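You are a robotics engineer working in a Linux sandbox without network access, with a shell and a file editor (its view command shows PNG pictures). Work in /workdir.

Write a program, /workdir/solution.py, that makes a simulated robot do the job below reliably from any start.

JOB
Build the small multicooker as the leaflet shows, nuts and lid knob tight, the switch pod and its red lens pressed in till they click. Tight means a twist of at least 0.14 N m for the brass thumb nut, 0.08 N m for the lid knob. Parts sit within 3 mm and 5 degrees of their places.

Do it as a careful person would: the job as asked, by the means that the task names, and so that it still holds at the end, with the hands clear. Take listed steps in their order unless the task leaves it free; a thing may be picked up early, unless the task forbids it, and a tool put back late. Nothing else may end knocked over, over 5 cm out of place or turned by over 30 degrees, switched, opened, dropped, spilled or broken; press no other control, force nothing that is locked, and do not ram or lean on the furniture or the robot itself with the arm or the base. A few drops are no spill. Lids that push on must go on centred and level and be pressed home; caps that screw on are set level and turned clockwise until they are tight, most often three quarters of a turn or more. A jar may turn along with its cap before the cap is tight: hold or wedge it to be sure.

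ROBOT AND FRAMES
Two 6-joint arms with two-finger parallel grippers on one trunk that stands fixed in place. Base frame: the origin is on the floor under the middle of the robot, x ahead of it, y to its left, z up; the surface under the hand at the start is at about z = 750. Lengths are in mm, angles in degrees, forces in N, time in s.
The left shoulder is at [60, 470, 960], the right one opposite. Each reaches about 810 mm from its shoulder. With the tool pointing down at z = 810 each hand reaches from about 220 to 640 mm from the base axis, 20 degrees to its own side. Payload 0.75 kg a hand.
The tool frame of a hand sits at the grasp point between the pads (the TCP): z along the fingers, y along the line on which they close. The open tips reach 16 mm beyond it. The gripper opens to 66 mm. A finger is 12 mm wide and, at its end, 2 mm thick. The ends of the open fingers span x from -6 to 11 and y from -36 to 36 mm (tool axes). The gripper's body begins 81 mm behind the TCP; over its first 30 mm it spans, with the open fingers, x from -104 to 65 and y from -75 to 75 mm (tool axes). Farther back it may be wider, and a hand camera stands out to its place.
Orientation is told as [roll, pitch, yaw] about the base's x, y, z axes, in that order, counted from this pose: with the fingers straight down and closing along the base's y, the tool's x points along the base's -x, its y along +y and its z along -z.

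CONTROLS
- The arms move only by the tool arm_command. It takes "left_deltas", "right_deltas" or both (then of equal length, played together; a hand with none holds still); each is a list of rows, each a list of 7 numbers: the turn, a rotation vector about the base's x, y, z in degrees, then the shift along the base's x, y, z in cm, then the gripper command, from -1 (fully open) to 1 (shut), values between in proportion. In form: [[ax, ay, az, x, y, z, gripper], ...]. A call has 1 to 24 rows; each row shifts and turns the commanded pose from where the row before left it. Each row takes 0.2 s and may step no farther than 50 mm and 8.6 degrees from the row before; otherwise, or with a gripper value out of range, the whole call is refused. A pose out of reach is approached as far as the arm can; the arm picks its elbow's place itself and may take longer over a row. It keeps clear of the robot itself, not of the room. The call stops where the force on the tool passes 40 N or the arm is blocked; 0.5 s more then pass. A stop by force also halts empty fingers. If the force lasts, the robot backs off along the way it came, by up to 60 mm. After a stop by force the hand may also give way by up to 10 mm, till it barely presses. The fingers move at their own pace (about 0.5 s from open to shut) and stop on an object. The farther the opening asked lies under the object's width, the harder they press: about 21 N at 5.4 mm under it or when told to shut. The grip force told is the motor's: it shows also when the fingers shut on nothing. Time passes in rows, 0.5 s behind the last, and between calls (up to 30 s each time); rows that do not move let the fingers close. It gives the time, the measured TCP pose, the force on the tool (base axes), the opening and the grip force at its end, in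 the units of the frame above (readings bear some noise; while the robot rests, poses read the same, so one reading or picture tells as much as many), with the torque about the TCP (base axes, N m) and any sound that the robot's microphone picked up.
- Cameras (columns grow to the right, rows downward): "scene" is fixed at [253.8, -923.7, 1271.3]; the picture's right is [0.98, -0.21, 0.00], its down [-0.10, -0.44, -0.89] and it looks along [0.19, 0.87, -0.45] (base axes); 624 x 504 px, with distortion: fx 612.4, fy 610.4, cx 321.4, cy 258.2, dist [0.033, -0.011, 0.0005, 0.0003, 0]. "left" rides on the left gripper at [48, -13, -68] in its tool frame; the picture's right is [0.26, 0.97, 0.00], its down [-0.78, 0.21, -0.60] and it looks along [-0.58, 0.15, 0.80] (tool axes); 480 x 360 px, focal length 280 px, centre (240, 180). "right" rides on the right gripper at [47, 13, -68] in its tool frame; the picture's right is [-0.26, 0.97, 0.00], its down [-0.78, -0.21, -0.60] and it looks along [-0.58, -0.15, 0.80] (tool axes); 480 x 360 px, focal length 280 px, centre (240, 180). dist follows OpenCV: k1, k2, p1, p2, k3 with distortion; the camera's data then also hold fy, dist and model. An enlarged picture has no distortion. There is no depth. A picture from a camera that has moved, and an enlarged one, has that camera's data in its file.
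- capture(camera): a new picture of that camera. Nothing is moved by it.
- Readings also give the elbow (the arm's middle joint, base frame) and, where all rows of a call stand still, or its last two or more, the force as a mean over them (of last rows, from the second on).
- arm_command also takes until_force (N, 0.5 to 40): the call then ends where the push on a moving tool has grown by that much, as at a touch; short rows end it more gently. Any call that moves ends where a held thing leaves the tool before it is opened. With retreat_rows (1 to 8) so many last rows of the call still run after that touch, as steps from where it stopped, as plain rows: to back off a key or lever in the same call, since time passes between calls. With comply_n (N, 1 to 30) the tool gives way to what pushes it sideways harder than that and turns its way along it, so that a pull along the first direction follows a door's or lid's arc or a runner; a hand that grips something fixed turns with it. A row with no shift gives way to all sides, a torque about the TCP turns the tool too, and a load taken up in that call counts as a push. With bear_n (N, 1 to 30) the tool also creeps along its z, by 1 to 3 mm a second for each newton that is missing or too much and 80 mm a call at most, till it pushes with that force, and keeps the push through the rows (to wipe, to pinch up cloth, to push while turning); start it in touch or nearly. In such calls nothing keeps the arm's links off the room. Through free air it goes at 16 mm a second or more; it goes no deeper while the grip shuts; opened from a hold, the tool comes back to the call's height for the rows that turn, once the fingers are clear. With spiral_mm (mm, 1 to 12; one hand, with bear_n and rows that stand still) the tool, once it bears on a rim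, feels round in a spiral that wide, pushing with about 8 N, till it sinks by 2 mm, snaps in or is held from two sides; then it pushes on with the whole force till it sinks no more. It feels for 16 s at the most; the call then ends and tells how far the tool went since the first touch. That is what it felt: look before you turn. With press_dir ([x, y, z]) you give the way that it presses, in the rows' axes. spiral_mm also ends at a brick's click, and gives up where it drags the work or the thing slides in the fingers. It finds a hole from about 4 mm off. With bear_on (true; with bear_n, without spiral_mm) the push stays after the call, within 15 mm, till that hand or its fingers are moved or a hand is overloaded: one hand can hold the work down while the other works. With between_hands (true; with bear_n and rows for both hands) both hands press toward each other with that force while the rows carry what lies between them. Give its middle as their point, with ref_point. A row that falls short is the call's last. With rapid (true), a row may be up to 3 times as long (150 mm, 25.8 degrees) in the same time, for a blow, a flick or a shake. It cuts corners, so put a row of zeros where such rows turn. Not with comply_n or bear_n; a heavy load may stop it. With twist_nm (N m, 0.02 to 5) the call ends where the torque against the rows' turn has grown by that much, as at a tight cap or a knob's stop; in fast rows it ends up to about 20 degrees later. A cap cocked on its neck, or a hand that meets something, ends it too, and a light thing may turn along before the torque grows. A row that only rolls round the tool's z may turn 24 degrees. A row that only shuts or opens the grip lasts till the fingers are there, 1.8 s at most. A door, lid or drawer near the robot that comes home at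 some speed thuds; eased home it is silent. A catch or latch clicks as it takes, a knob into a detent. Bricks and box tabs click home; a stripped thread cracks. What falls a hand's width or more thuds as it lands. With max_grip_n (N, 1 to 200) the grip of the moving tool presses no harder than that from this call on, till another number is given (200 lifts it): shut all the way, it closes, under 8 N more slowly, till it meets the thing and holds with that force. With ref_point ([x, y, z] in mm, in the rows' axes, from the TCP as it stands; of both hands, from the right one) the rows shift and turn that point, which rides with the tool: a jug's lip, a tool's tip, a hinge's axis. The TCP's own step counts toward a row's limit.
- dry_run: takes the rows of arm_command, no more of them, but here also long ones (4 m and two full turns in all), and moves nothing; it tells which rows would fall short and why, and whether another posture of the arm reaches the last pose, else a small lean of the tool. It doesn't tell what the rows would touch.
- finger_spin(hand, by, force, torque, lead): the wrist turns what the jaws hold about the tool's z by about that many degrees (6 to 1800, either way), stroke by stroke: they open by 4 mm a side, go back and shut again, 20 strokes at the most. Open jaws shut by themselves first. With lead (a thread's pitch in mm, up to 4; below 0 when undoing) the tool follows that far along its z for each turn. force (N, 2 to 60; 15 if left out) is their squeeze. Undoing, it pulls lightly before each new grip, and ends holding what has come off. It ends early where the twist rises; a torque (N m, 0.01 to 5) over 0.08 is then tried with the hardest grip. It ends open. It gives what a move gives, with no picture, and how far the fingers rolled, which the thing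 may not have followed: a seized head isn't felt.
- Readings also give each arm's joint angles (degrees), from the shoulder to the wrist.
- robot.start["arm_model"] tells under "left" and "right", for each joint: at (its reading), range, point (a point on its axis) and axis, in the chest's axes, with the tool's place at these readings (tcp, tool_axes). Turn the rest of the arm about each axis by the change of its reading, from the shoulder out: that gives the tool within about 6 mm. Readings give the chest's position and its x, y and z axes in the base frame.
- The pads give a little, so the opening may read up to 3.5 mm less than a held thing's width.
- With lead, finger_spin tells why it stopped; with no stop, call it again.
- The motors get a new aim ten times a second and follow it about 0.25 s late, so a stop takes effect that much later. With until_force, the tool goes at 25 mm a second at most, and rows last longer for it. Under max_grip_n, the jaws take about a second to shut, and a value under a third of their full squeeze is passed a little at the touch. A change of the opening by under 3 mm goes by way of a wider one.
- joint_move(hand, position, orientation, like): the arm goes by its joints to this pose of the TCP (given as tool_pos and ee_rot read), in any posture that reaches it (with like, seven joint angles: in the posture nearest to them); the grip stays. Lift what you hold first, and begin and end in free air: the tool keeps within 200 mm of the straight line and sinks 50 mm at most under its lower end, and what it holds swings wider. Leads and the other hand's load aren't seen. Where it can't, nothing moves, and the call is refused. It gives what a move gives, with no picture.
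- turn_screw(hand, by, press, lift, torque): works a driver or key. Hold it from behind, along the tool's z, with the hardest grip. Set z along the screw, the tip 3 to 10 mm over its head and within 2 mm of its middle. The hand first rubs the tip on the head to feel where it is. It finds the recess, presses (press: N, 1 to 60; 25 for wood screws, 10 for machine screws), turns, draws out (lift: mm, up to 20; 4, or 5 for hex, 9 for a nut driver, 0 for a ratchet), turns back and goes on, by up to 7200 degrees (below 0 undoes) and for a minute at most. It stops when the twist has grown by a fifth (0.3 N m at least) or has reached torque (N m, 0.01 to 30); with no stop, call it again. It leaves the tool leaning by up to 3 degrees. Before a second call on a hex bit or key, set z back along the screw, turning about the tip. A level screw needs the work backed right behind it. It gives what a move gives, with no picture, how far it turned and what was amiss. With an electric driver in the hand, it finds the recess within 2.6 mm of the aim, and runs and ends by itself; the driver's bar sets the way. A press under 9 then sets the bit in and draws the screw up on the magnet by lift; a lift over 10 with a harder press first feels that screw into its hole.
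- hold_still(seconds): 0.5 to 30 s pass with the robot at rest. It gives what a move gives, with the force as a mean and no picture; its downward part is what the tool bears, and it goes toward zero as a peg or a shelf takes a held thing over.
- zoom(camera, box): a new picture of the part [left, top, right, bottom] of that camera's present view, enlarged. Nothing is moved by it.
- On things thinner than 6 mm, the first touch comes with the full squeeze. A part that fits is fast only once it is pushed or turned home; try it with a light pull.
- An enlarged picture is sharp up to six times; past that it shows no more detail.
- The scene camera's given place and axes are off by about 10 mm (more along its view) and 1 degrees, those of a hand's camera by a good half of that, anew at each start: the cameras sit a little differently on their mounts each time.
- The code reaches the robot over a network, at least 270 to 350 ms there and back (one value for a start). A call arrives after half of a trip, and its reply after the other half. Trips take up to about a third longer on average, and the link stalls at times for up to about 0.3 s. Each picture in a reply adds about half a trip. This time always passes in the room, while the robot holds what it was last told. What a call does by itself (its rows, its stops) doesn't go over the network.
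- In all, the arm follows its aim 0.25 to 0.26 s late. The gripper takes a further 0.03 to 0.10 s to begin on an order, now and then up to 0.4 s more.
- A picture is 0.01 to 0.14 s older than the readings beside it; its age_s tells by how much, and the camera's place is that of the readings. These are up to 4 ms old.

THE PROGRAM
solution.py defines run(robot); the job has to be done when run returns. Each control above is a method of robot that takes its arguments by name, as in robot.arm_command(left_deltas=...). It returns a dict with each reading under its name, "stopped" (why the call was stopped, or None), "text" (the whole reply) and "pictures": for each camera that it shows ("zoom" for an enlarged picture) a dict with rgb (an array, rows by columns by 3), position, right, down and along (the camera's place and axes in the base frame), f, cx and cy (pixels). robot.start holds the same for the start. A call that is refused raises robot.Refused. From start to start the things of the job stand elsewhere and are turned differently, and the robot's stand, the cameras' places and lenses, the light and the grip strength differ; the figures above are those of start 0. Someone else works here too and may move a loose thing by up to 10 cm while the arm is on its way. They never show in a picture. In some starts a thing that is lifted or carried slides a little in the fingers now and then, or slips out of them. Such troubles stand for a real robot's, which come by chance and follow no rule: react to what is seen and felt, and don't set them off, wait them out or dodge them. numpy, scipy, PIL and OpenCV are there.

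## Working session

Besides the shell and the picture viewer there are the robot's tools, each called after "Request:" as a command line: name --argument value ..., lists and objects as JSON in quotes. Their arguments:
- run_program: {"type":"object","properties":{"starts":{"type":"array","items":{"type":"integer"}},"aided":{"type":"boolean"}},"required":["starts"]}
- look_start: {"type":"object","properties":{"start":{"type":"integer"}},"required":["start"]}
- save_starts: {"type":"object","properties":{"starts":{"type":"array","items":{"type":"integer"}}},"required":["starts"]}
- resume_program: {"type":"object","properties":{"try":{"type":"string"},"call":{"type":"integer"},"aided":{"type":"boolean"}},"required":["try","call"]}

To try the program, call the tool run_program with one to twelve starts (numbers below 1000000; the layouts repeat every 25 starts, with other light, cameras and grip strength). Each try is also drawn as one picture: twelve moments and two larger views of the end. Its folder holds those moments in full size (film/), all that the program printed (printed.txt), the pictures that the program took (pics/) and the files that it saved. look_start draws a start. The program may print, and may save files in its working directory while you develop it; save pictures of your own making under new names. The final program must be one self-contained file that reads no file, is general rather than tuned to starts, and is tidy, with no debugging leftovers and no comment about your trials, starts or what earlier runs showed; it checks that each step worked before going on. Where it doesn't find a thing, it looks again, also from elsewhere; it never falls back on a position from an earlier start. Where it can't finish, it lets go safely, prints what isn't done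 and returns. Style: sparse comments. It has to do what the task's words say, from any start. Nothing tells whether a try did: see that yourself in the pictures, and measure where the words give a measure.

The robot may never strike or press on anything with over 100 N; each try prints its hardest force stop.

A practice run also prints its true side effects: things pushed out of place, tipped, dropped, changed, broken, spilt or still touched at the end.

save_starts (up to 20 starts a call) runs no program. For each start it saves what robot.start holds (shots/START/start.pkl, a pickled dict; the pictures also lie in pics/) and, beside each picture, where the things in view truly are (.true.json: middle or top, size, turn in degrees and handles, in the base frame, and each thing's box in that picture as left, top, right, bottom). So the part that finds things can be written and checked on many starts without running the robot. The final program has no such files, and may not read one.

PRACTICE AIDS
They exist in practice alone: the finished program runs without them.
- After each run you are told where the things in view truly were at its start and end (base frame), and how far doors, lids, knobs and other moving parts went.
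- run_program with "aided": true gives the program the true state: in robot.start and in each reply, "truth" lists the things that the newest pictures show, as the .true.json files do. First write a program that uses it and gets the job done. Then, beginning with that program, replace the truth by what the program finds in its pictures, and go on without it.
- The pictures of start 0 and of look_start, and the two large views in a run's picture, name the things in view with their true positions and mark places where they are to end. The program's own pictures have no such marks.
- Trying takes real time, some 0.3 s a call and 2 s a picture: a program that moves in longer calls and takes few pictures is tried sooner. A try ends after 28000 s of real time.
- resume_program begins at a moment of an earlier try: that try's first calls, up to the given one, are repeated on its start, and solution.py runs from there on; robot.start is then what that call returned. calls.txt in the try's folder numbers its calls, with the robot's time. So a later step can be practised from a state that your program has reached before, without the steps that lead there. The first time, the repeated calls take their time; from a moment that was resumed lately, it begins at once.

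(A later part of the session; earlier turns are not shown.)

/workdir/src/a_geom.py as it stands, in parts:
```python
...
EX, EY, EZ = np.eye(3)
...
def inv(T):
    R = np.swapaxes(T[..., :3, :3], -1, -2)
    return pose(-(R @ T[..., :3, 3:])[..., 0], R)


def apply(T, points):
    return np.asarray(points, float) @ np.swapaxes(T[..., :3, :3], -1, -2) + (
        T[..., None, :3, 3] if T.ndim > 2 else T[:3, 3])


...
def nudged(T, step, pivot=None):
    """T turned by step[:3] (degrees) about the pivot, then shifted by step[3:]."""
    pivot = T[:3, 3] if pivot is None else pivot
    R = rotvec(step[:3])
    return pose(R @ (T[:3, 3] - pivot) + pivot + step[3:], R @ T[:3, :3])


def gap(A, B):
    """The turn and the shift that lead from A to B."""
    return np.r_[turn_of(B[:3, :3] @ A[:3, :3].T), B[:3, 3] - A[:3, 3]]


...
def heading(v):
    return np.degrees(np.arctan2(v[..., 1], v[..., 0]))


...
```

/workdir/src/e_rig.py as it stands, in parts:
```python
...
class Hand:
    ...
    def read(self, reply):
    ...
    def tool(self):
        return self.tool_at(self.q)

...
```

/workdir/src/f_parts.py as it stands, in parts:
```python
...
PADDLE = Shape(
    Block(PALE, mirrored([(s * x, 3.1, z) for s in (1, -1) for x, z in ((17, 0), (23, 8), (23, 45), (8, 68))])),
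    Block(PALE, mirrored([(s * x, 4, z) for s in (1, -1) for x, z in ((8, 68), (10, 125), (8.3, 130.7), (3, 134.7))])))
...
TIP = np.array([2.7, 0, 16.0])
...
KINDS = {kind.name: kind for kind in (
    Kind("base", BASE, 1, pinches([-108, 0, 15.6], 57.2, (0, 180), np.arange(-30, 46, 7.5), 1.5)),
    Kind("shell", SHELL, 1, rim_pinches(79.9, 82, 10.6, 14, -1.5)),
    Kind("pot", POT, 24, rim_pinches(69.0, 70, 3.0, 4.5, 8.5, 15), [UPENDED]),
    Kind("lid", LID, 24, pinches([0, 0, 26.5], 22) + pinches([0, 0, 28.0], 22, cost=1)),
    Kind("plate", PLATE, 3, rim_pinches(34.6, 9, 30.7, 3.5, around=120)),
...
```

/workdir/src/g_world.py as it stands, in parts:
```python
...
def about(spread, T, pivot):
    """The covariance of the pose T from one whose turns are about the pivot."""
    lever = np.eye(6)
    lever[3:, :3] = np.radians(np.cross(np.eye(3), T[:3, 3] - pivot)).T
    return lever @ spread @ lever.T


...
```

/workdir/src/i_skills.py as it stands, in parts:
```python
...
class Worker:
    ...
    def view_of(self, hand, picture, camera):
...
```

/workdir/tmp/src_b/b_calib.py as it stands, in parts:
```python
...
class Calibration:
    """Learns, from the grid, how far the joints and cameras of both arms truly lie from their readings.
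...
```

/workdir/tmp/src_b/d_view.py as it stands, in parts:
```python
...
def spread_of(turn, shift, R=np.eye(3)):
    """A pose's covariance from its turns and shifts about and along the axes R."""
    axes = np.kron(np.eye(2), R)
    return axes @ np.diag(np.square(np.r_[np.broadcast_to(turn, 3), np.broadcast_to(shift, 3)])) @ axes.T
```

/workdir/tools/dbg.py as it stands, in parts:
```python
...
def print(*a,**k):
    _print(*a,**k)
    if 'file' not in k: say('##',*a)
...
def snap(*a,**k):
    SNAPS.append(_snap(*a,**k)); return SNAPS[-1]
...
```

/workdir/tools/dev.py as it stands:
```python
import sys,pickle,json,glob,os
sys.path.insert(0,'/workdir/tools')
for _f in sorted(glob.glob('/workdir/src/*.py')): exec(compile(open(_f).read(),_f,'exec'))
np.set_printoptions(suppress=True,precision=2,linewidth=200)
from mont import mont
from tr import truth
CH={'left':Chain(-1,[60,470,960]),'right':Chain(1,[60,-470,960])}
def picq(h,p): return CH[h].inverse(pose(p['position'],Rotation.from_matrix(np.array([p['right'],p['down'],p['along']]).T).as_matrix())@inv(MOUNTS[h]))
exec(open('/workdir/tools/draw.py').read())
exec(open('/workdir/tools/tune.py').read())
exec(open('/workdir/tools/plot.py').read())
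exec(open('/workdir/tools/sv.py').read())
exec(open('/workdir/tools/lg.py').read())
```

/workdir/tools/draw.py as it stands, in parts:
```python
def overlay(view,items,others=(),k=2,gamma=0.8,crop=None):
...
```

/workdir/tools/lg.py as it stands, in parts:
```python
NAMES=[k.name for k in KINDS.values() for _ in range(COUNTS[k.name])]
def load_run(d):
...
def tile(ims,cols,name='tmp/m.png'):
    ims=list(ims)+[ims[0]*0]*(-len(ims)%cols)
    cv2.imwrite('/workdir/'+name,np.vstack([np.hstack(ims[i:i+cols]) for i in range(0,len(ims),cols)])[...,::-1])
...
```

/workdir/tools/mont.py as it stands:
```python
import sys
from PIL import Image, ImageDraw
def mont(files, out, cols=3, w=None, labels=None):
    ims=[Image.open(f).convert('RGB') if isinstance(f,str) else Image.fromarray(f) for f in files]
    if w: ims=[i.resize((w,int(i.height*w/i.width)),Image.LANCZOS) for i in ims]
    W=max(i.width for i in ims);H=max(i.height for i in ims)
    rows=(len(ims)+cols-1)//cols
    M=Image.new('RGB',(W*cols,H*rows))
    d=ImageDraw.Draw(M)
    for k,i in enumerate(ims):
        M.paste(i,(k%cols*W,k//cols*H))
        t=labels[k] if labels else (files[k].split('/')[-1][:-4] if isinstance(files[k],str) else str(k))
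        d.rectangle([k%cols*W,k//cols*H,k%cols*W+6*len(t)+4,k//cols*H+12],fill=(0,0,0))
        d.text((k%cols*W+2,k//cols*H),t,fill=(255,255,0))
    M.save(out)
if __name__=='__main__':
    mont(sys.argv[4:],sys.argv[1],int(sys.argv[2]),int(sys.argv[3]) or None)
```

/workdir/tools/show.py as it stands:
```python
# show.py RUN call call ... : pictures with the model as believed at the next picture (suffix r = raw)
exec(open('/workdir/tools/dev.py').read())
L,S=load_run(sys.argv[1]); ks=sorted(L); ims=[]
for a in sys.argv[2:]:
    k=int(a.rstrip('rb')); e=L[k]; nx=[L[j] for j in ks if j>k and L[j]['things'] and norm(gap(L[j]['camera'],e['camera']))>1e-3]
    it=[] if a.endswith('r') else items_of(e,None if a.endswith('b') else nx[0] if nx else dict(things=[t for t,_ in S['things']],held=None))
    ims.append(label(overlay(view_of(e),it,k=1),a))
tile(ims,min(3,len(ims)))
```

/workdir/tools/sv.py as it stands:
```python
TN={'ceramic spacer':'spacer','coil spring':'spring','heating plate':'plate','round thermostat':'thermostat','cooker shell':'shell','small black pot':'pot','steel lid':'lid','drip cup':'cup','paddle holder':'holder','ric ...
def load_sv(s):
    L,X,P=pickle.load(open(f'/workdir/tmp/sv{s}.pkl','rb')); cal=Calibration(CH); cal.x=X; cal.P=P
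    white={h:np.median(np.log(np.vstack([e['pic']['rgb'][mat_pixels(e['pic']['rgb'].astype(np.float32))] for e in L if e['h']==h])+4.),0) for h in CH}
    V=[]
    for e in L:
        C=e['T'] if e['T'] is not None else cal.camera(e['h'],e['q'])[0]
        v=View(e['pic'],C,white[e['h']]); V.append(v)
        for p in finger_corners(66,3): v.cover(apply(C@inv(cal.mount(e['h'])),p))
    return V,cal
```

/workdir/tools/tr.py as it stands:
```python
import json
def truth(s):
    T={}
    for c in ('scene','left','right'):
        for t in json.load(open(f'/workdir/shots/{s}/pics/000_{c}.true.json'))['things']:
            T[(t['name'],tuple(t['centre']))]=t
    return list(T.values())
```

```bash
cd /workdir && head -1 runs/038_start0/trace.txt; tail -n +19 runs/038_start0/trace.txt
```

```text
 393 [('base', np.float64(762.6711507596484)), ('shell', np.float64(782.5711383668101)), ('pot', np.float64(810.8711207428241)), ('lid', np.float64(880.1710775858548)), ('plate', np.float64(795.9711300218839)), ('pod', np.float64(773.6540502752844)), ('thermostat', np.float64(785.8711363117164)), ('lens', np.float64(813.6540253650568)), ('spring', np.float64(781.7711388650148)), ('spacer', np.float64(781.750485140676)), ('spacer', np.float64(781.8426960477667)), ('spacer', np.float64(781.7202354066015))]
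 415   settle [-0.3  0.3  0.7] 1
 416 picked True open 32.8 of 33.6
 417 travel left [413.  86. 963.] err [ 0.  -0.1 -0.   2.8  2.3  1.6]
 419   size_up 0.47 len 1019 [-0.2  0.2  0.   0.1 -0.   0.7] open 32.8
 419   cooker 0.76/0.74 len 862 [ 0.1 -1.1  0.4  0.9] [ 0.  -1.2  0.4  0.9]
 419   parent 0.51 len 1191 [ 0.   0.1  0.   1.4 -0.1 -0.5]
 421   size_up 0.51 len 1017 [-0.   0.5  0.   0.3 -0.1  0.7] open 32.8
 421   parent 0.82 len 595 [-0.   0.2  0.  -0.3 -0.1 -0.4]
 423   size_up 0.50 len 1016 [-0.1  0.5  0.   0.3 -0.   0.7] open 32.8
 423   parent 0.74 len 608 [ 0.   0.2 -0.   0.1 -0.1 -0.5]
 423 lined up [ 0.1  0.2 -0.  -0.5 -0.3 10.6]
 424   touch [-0.1 -0.1 -0.1  0.5 -0.2 -0.3] F [ 1.  -0.6  1.5]
 425   touch [-0.2 -0.2 -0.1  0.9 -0.2  3. ] F [ 2.  -3.8 11.5]
 426   roll -41->159 tw 0.06 open 32.8 F [ 1.2 -1.2  7.6]
 429   off axis knob [-2.  -0.1]
 430   settle [-0.2  0.7 -0.3] 1
 432   touch [-0.3 -0.3 -0.   0.2 -0.1  8. ] F [ 0.2 -0.7 13. ]
 432 regrip 0.57 h 1.4 z 1.8 moved [ 1.2 -0.3] in hand [ 1.1 -1.5 29. ] 32.4 t 884
 434   roll -160->160 tw 0.07 open 32.2 F [-0.1  0.4  9.2]
 437   off axis knob [-0.8 -0.1]
 438   settle [0.4 1.2 0.9] 1
 440   touch [-0.5 -0.4 -0.   0.4 -0.7  7.8] F [ 2.  -2.5  8.8]
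 440 regrip 0.54 h 0.6 z 1.0 moved [-1.2 -0. ] in hand [ 0.2  0.1 32.6] 32.6 t 903
 442   roll -160->159 tw 0.03 open 32.6 F [-2.3  2.9  1.5]
 445   off axis knob [-1.6  0.8]
 448   settle [-0.9 -0.3  0.1] 3
 450   touch [-0.6 -0.4  0.   1.  -0.8  7.5] F [ 3.9 -3.1  8.8]
 450 regrip 0.50 h -0.3 z 0.0 moved [ 0.8 -0.9] in hand [ 0.8 -1.3 31.5] 32.8 t 927
 451 STOPPED arm_command stopped in row 21 (left hand): the torque grew by the amount asked; the commanded pose is now the measured one
 451   roll -159->75 tw -0.14 open 32.8 F [ 2.6 -1.6  2. ]
 454   off axis knob [0.1 0.6]
 457   settle [-0.3  0.3 -0.7] 3
 459   touch [-0.4 -0.4  0.  -0.1  0.   7.7] F [ 2.9 -2.  10.1]
 459 regrip 0.69 h -1.0 z -0.3 moved [-1.6  0.2] in hand [ 0.9 -1.  31. ] 32.4 t 945
 460   roll 74->79 tw 0.19 open 32.7 F [ 3.  -5.   9.8]
 463   off axis knob [-0.6  1.6]
 463   settle [-0.  -0.3 -0.5] 0
 465   touch [-0.4 -0.4  0.   0.3 -0.3  7.8] F [ 1.7 -1.1 13. ]
 465 regrip 0.64 h -1.0 z -0.4 moved [ 0.7 -1. ] in hand [ 1.  -0.5 30.6] 32.6 t 953
 466   roll 80->85 tw 0.14 open 32.6 F [ 0.  -0.6 10.7]
 467   roll 85->90 tw 0.20 open 32.7 F [ 1.9 -3.5 12.4]
 469   touch [-0.2 -0.1 -0.  -0.9  0.6 -0.3] F [-0.6 -0.5 -2.2]
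 471 travel left [415.  91. 995.] err [-0.2 -0.   0.  -0.6 -0.4  4.1]
 473   cooker 0.73/0.79 len 676 [-0.1  0.4 -0.7  1.2] [-0.1  0.4 -0.3  1.1]
 473   parent 0.87 len 711 [-0.1  0.1 -0.   0.2 -0.9 -0.6]
 473 inspect 0.66/0.69 [-0.   0.4  0.1 -0.1] [-0.3 -1.3 -0.   0.4 -0.2 -0.3]
 473 built knob
 473   off axis knob [-1.2  2.4]
 475 travel left [ 413.   85. 1002.] err [-0.3 -0.1 -0.2 -0.9  1.2 -1.4]
 477   settle [-0.2 -1.5 -1.3] 1
 481   settle [-0.   0.8 -0.3] 4
 484   touch [ 0.2  0.   0.   0.4  0.6 -0.4] F [ 0.4 -0.7 -2.7]
 486 travel left [413.  74. 995.] err [ 0.1 -0.1 -0.  -0.1  0.5  0.3]
 488   cooker 0.83/0.77 len 803 [ 0.  -0.4  0.5  1.1] [ 0.  -0.3  0.4  1.2]
 488   parent 0.82 len 725 [ 0.  -0.1  0.  -0.3  0.4 -0.7]
 488 inspect 0.49/0.49 [-0.  -0.  -0.3 -0.1] [-0.2  1.6 -0.  -0.8 -0.3  0.9]
 488   off axis knob [-0.6  2.3]
 489 travel left [ 412.   86. 1002.] err [-0.1 -0.3 -0.2  0.6 -0.6  0.3]
 491   settle [-0.9  0.4 -1.3] 1
 495   settle [-0.4  0.1  0.3] 4
 498   touch [ 0.2 -0.1 -0.2  0.1  0.6 -0. ] F [ 0.  -0.8 -2.7]
 500 travel left [412.  75. 995.] err [-0.3 -0.3 -0.1 -0.6  0.1 -0.8]
 502   cooker 0.66/0.77 len 831 [ 0.1 -0.1 -0.1  1. ] [ 0.1 -0.1 -0.   1. ]
 502   parent 0.88 len 648 [ 0.   0.1  0.  -0.3  1.2 -0.6]
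 502 inspect 0.50/0.52 [-0.  -0.1 -0.3 -0. ] [-0.3  1.3 -0.  -0.6 -0.3  0.8]
 502   off axis knob [-0.1  1.1]
 502 ===== cup t=1015 cpu=18 wall=647
 502 PICK cup right [ 598. -439.  768.] tilt 30 -> [308. -51. 762.] tilt 60
 505 travel right [ 557. -438.  831.] err [ 0.2  0.6 -0.2 -1.6  0.1 -4. ]
 507   search 0.63 share 0.70
 507 confirm cup False [  3.   89.6   0.6 -17.8   0.2 -17.5] tilt 1 drift [-0.  -0.1 -0.   0.4  0.  -0.3]
 507 picked False open 32.5 of 24.0
 507 PICK cup right [ 598. -440.  768.] tilt 1 -> [308. -71. 762.] tilt 0
 508 travel right [ 597. -437.  850.] err [-0.5 -0.4  0.5  1.7  0.3  3. ]
 510   search 0.64 share 0.70
 510 confirm cup True [ 0.7  0.4  0.  -0.1  0.5  0.2] tilt 1 drift [-0.  -0.   0.   0.1 -0.3 -0.3]
 511   settle [ 0.1 -0.6 -0.2] 1
 513   settle [ 0.7 -0.6  0.2] 2
 514 picked True open 34.9 of 36.0
 516 travel right [311. -72. 816.] err [-0.3  0.1  0.3  0.1 -1.4 -0.7]
 517   size_up 0.63 len 1778 [ 0.4  0.2 -0.   0.5 -0.5 -0.2] open 34.9
 519   touch [-0.   0.  -0.2  0.8 -1.6  0.9] F [-0.1 -2.   5.9]
 521   touch [ 0.1 -0.   0.   0.1  0.1  1.7] F [-0.2  0.8 -3.4]
 522 PICK cup left [308. -71. 780.] tilt 8 -> seat tilt 8
 525 travel left [304. -68. 862.] err [ 0.1  0.1 -0.3 -0.8 -0.9  0.2]
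 527   search 0.53 share 0.79
 527 confirm cup True [-0.3 -0.7  0.4  0.7 -1.5  0. ] tilt 1 drift [ 0.1  0.   0.   0.2  0.3 -1.3]
 528   settle [1.2 1.8 1.3] 1
 531   settle [ 0.7 -0.1  0.9] 3
 532 picked True open 34.9 of 36.0
 533 travel left [393. 184. 881.] err [ 0.4 -0.2  0.2 -1.   4.3 -4.6]
 535   size_up 0.80 len 1723 [ 0.   0.5 -0.1  1.9 -0.2  1.7] open 34.9
 535   cooker 0.47/0.44 len 4827 [ 0.4  0.8  0.8 -0.1] [ 0.4  0.7  1.  -0.3]
 535   parent 0.51 len 2830 [ 0.3  0.1 -0.4 -0.1  0.1 -0.2]
 537   size_up 0.71 len 1708 [-0.2 -0.2 -0.4  1.5 -0.   1.7] open 34.9
 537   parent 0.53 len 2126 [ 0.3  0.2 -0.1 -0.3 -0.  -0.4]
 539   size_up 0.71 len 1703 [-0.1 -0.3 -0.2  1.4 -0.1  1.7] open 34.9
 539   parent 0.53 len 2114 [ 0.4  0.   0.2  0.4 -0.3 -0.6]
 539 lined up [-0.6 -0.  -0.3  0.1  0.3 17.9]
 540   touch [ 0.1 -0.2 -0.1  1.5 -1.5  2.2] F [-4.   3.8  1.8]
 541   touch [-0.  -0.3 -0.3  0.5 -1.1  3.8] F [-0.5  1.6 12.8]
 543   touch [ 0.1 -0.2  0.5  1.4 -1.   1.2] F [-0.9  0.2 -3.2]
 546   cooker 0.49/0.50 len 5650 [-0.4 -0.5 -1.1  0.9] [-0.4 -0.5 -1.1  1. ]
 546   parent 0.60 len 3642 [ 0.4  0.1  0.   0.   1.  -0.5]
 546 inspect 0.65/0.65 [-0.   0.2 -0.8  0.5] [ 0.   0.6 -0.2 -0.5  0.4  0.9]
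 546 built cup
 546 ===== holder t=1107 cpu=28 wall=810
 546 PICK holder right [ 617. -386.  785.] tilt 8 -> seat tilt 7
 548 travel right [ 612. -384.  870.] err [ 0.3  0.4 -0.   1.1  1.1  0.2]
 550   search 0.66 share 0.77
 550 confirm holder True [-0.4 -0.2 -0.3  0.5 -0.7  0.5] tilt 1 drift [0. 0. 0. 0. 0. 0.]
 551   settle [-0.3 -0.9 -0.3] 1
 553   settle [ 0.3  0.  -0.2] 2
 554 picked True open 55.5 of 56.0
 556 travel right [430. -12. 888.] err [-0.3 -0.   0.1 -2.2  0.5 -2. ]
 558   size_up 0.64 len 1917 [-0.2 -0.7 -0.1  0.  -0.1 -1. ] open 55.5
 558   cooker 0.46/0.46 len 3956 [-0.2  0.9 -1.5 -0.6] [-0.2  0.8 -1.8 -0.8]
 558   parent 0.43 len 2873 [ 0.6  1.1  0.4 -0.5  0.2  0.6]
 560   size_up 0.66 len 1907 [-0.3 -0.6 -0.1  0.1 -0.1 -1. ] open 55.5
 560   parent 0.56 len 1873 [ 0.4  0.5  0.1  0.2  0.4 -0.5]
 562   size_up 0.69 len 1856 [-0.4  0.4 -0.5  0.8 -0.  -1. ] open 55.5
 562   parent 0.59 len 1844 [ 0.2  0.4 -0.1  0.1 -0.4 -0.8]
 564   size_up 0.65 len 1904 [-0.5 -0.8 -0.2 -0.   0.  -1. ] open 55.5
 564   parent 0.54 len 1901 [ 0.8 -0.1 -0.5  1.  -0.5 -0.4]
 564 lined up [ 0.3  0.9  0.2 -1.6  0.8 16.8]
 565   touch [-0.2  0.  -0.1  0.3 -0.4  1.8] F [6.5 7.  0.3]
 566   touch [ 0.1 -0.2 -0.  -1.2 -0.   3.8] F [2.6 3.4 8.9]
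 568   touch [-0.2 -0.3 -0.1 -0.1 -0.6 -0.4] F [-0.5  1.2 -2.8]
 571   cooker 0.60/0.61 len 5264 [ 0.  -0.8 -1.2 -0.8] [-0.  -0.7 -1.2 -0.8]
 571   parent 0.64 len 4407 [-0.1 -0.   0.1 -0.2 -0.1  0.2]
 571 inspect 0.82/0.82 [ 0.1 -0.4  0.9  0.6] [-0.   0.1  0.1 -0.1 -0.4  0.8]
 571 built holder
 571 ===== paddle t=1153 cpu=34 wall=908
 571 PICK paddle left [598.  29. 831.] tilt 40 -> seat tilt 38
 573 travel left [562.  34. 942.] err [-0.4 -0.  -0.4 -1.9 -4.9 -0.4]
 574 confirm paddle True [-0.  -0.1 -0.4  1.8 -1.5 -0.8] tilt 3 drift [0. 0. 0. 0. 0. 0.]
 575   settle [ 2.2 -2.2  0.5] 1
 577   settle [-0.1 -0.3  0.3] 2
 578 picked True open 19.4 of 20.5
 579 travel left [ 429.  -11. 1001.] err [ 0.5 -0.9 -0.4 -1.6  1.8 -4.8]
 580   size_up 0.64 len 659 [ 1.7 -2.1  3.4 -3.7  1.2  3.8] open 19.2
 580   cooker 0.00/0.00 len 0 [0. 0. 0. 0.] [ 0. -8. -8.  0.]
 580   parent 0.00 len 0 [0. 0. 0. 0. 0. 0.]
 582   size_up 0.61 len 654 [ 1.6 -2.1  3.2 -3.7  1.3  3.8] open 19.2
 582   parent 0.00 len 0 [0. 0. 0. 0. 0. 0.]
 584   size_up 0.62 len 654 [ 1.6 -2.2  3.3 -3.8  1.3  3.9] open 19.2
 584   parent 0.00 len 0 [0. 0. 0. 0. 0. 0.]
 584 lined up [-0.2 -0.5 -0.   1.8 -0.3 47. ]
 585   touch [-0.8 -0.5  0.2  0.8 -1.8  5. ] F [ 3.3 -3.6  7.6]
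 586   wiggle 1.8 41.08260158047074 [-0.1 -0.3  0.2  1.8  0.1 43.6] [ 5.7 -5.7  2.3]
 587   touch [-0.2 -0.4 -0.1  0.8  0.2  4. ] F [ 0.3 -0.1  4.7]
 589   size_up 0.62 len 643 [ 1.4 -0.4  3.2 -0.5  1.6  1.2] open 19.0
 589   cooker 0.00/0.00 len 0 [0. 0. 0. 0.] [ 0. -8. -8.  0.]
 589   parent 0.00 len 0 [0. 0. 0. 0. 0. 0.]
 591   size_up 0.63 len 643 [ 1.4 -0.3  3.3 -0.3  1.6  1.1] open 19.0
 591   parent 0.00 len 0 [0. 0. 0. 0. 0. 0.]
 593   size_up 0.64 len 644 [ 1.4 -0.1  3.2 -0.2  1.6  1.1] open 19.0
 593   parent 0.00 len 0 [0. 0. 0. 0. 0. 0.]
 593 lined up [ 0.2 -0.3 -0.   1.4  0.3 46.7]
 594   touch [-0.6 -0.8 -0.1  0.4 -0.1  6.5] F [ 5.1 -5.3  1.6]
 595   wiggle 2.6 42.53869814533914 [-0.5 -0.3 -0.1  2.5  1.1 45.9] [ 6.4 -5.1  1.2]
 596   touch [-0.6 -0.4  0.4  1.7  0.4  6.3] F [0.  1.9 6.1]
 598   size_up 0.63 len 651 [ 0.6 -0.4  2.6 -0.2  2.1  1. ] open 19.0
 598   cooker 0.00/0.00 len 0 [0. 0. 0. 0.] [ 0. -8. -8.  0.]
 598   parent 0.00 len 0 [0. 0. 0. 0. 0. 0.]
 600   size_up 0.62 len 645 [ 1.3 -0.2  3.3 -0.1  1.8  0.9] open 19.0
 600   parent 0.00 len 0 [0. 0. 0. 0. 0. 0.]
 602   size_up 0.62 len 645 [ 0.9 -0.2  2.9 -0.1  1.9  1. ] open 19.0
 602   parent 0.00 len 0 [0. 0. 0. 0. 0. 0.]
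 602 lined up [ 0.2 -0.1  0.6  0.5  1.5 47.4]
 603   touch [-0.7 -0.3  0.3 -0.5 -1.2  4.9] F [ 3.3 -1.9  6.6]
 604   wiggle 1.8 41.00384134655644 [-0.2  0.   0.1  1.3  2.  44.5] [ 5.5 -5.5  1.8]
 605   touch [-0.5 -0.3  0.4  1.1  0.8  5. ] F [-1.   2.3  5.2]
 607   size_up 0.61 len 632 [ 0.8  1.1  2.7  2.1  2.  -0.9] open 19.0
 607   cooker 0.00/0.00 len 0 [0. 0. 0. 0.] [ 0. -8. -8.  0.]
 607   parent 0.00 len 0 [0. 0. 0. 0. 0. 0.]
 609   size_up 0.64 len 632 [ 1.2  1.2  3.1  2.2  1.9 -1. ] open 19.0
 609   parent 0.00 len 0 [0. 0. 0. 0. 0. 0.]
 609 lined up [ 0.3  0.1 -0.7  0.3  0.7 47.1]
 610   touch [-0.4 -0.4  0.1  1.  -0.6  5.4] F [ 5.9 -3.7  2.8]
 611   wiggle 3.2 41.44123322052974 [-0.4 -0.1  0.   1.1  1.5 44.4] [ 6.  -4.8  1.4]
 612   touch [-0.6 -0.5  0.2  0.6 -0.3  5.1] F [-3.3  3.5  0.2]
 613 ## Setback: the paddle does not go in
 613 ===== end t=1230 cpu=38 wall=1125
```

```bash
cd /workdir && python tools/show.py 038_start0 571 574 580 584 609 564 && ls runs/038_start0 runs/038_start0/film
```

```text
runs/038_start0:
calls.txt
film
film.png
joints.pkl
log.pkl
pics
printed.txt
solution.py
state_393.pkl
state_502.pkl
state_546.pkl
state_571.pkl
state_613.pkl
trace.txt

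runs/038_start0/film:
00_800s.png
01_844s.png
02_892s.png
03_892s.png
04_939s.png
05_991s.png
06_1045s.png
07_1101s.png
08_1161s.png
09_1161s.png
10_1224s.png
11_1230s.png
```

View /workdir/tmp/m.png

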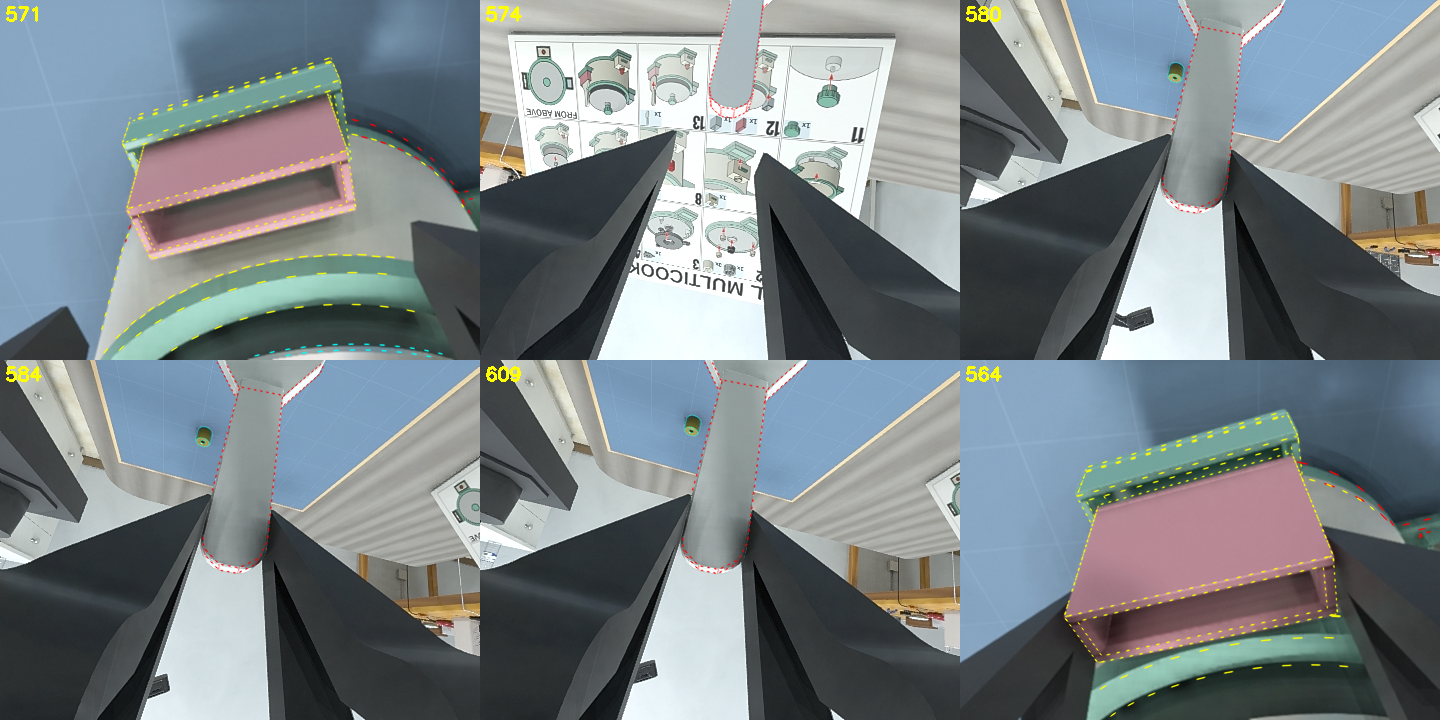

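View /workdir/runs/038_start0/film.png

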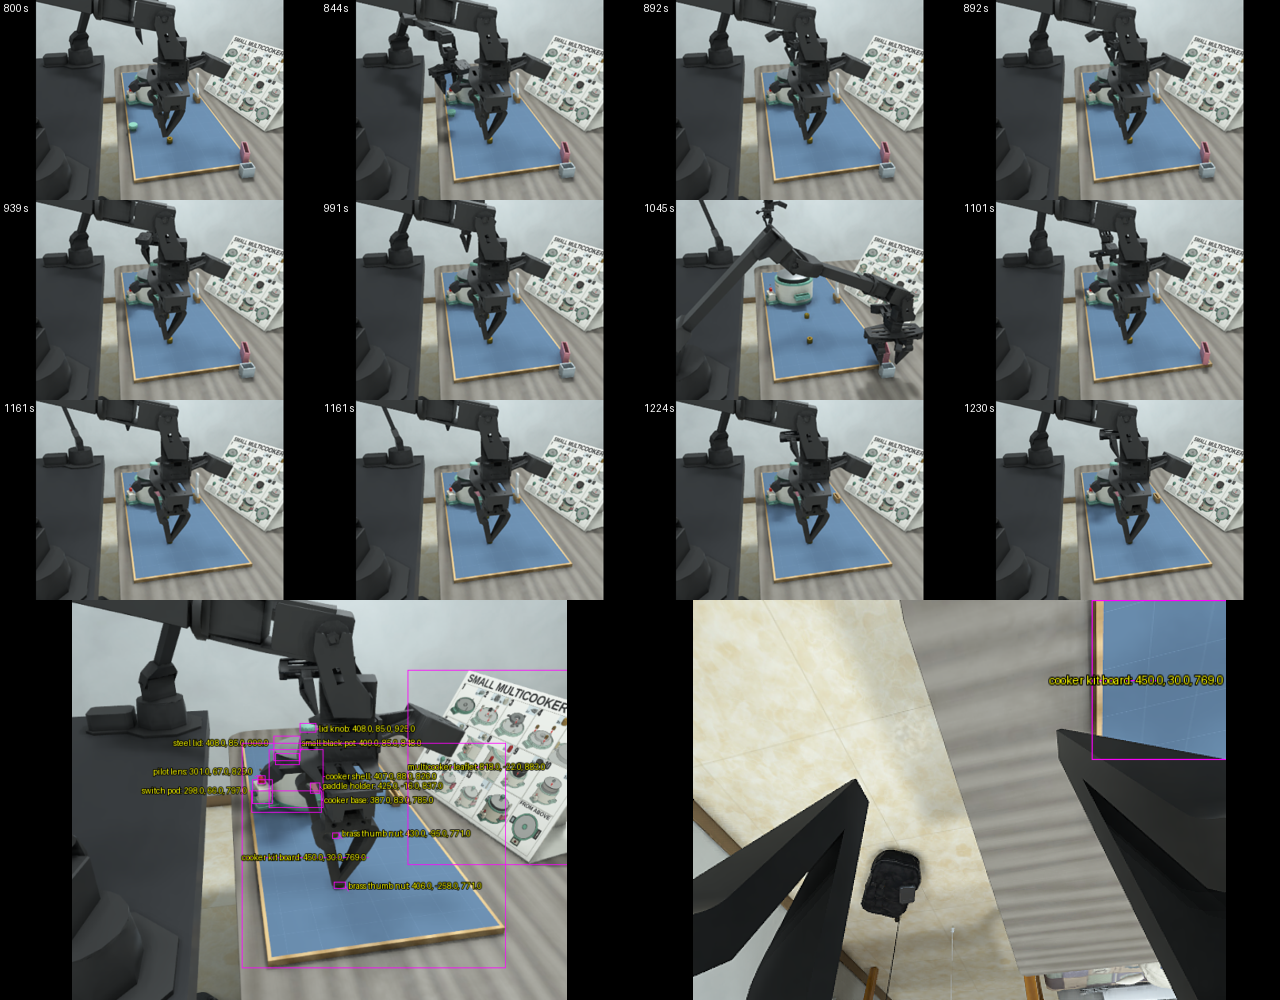

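```bash
cd /workdir && cat > tmp/x1.py <<'EOF'
exec(open('/workdir/tools/dev.py').read())
L,S=load_run('038_start0'); ks=sorted(L)
Ts=dict(zip(NAMES,[t for t,_ in S['things']]))
for n in ('shell','pot','lid','knob','holder','pod','lens'): print(n,apply(Ts[n],KINDS[n].shape.centre),heading(Ts[n][:3,0]).round(1))
J=pickle.load(open('runs/038_start0/joints.pkl','rb'))
cal=Calibration(CH); cal.x=S['x']
h=S['hands'][0]; tool=h[1]@cal.tool('left',J[-1]['q']); P=tool@h[5]
print('paddle',apply(P,[0,0,67.5]),P[:3,3],P[:3,2],heading(P[:3,0]),'drift',gap(inv(h[1])@tool,tool),J[-1]['q'])
for k in (580,584,609):
    e=L[k]; v=view_of(e); T=e['tool']@e['hold']; piv=apply(e['tool'],TIP-3*EZ)
    out=[]
    for b in (-8,-6,-4,-2,0,2,4,6,8):
        U=nudged(T,np.r_[e['tool'][:3,1]*b,0,0,0],piv)
        f=snap(PADDLE,[v],U,about(spread_of([2,.1,2],[2,.6,2],e['tool'][:3,:3]),U,piv),(),2.5); out.append(f.share)
    print(k,np.array(out))
ims=[]
e=L[609]; v=view_of(e); im=overlay(v,[(PADDLE,e['tool']@e['hold'])],k=3)[:700,450:1100]
tile([im,cv2.resize(v.rgb,None,fx=3,fy=3,interpolation=cv2.INTER_CUBIC)[:700,450:1100]],2)
EOF
python tmp/x1.py
```

```text
shell [411.22  86.57 825.9 ] 10.2
pot [411.9   83.76 848.35] -0.5
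lid [411.86  83.76 900.  ] 10.2
knob [411.72  83.5  925.1 ] 10.2
holder [429.27 -14.72 835.73] 10.2
pod [301.16  66.7  795.93] 10.2
lens [304.31  67.07 823.41] 10.2
paddle [428.5  -15.71 936.18] [428.59 -15.97 868.68] [-0.  0.  1.] 9.893360399321507 drift [ 0.01 -0.23 -0.05 -0.11  0.19 -0.07] [ 43.96  32.77  62.    31.11  61.22 -55.08]
580 [0.45 0.45 0.55 0.63 0.63 0.56 0.52 0.51 0.52]
584 [0.4  0.4  0.45 0.57 0.62 0.61 0.58 0.49 0.49]
609 [0.41 0.39 0.45 0.55 0.65 0.61 0.61 0.56 0.63]
```

View /workdir/tmp/m.png

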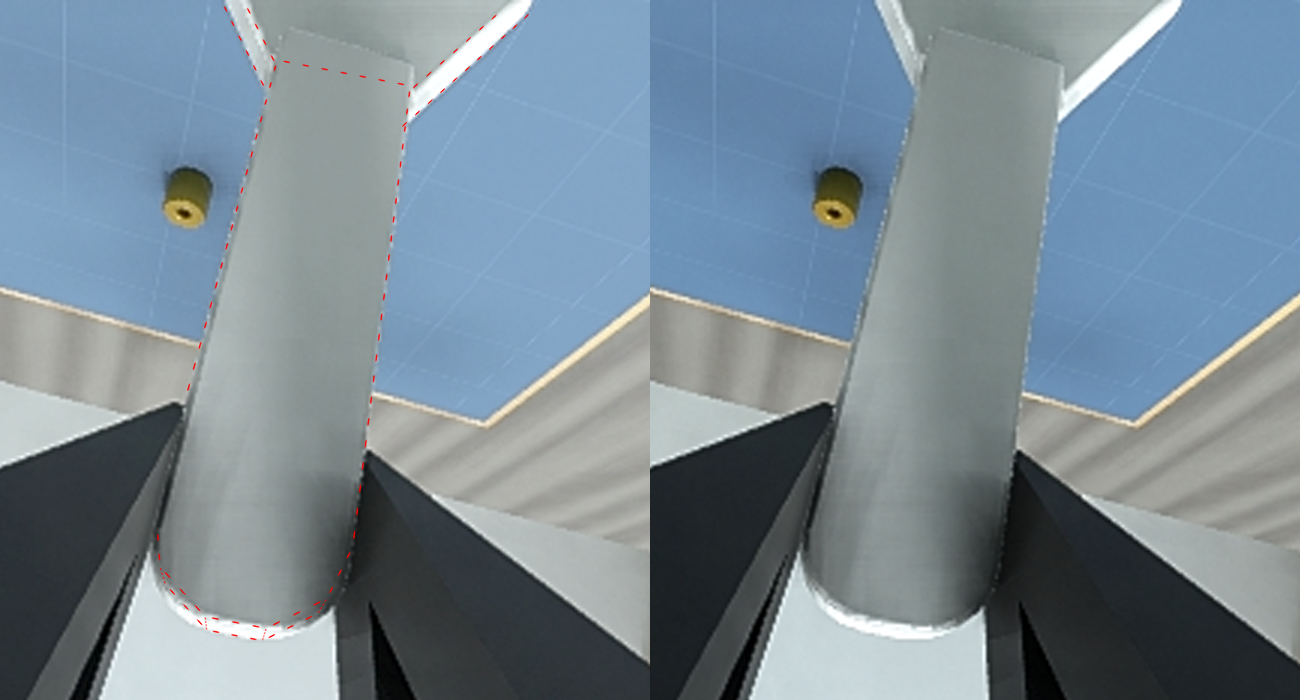

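```bash
cd /workdir && wc -l src/*.py && ls runs | tail -8
```

```text
   151 src/a_geom.py
   201 src/b_calib.py
   196 src/c_solids.py
   174 src/d_view.py
   187 src/e_rig.py
   199 src/f_parts.py
   265 src/g_world.py
   278 src/h_plan.py
   236 src/i_skills.py
   458 src/j_job.py
  2345 total
031_start0
032_start0
033_start0
034_start0
035_start0
036_start0
037_start0
038_start0
```

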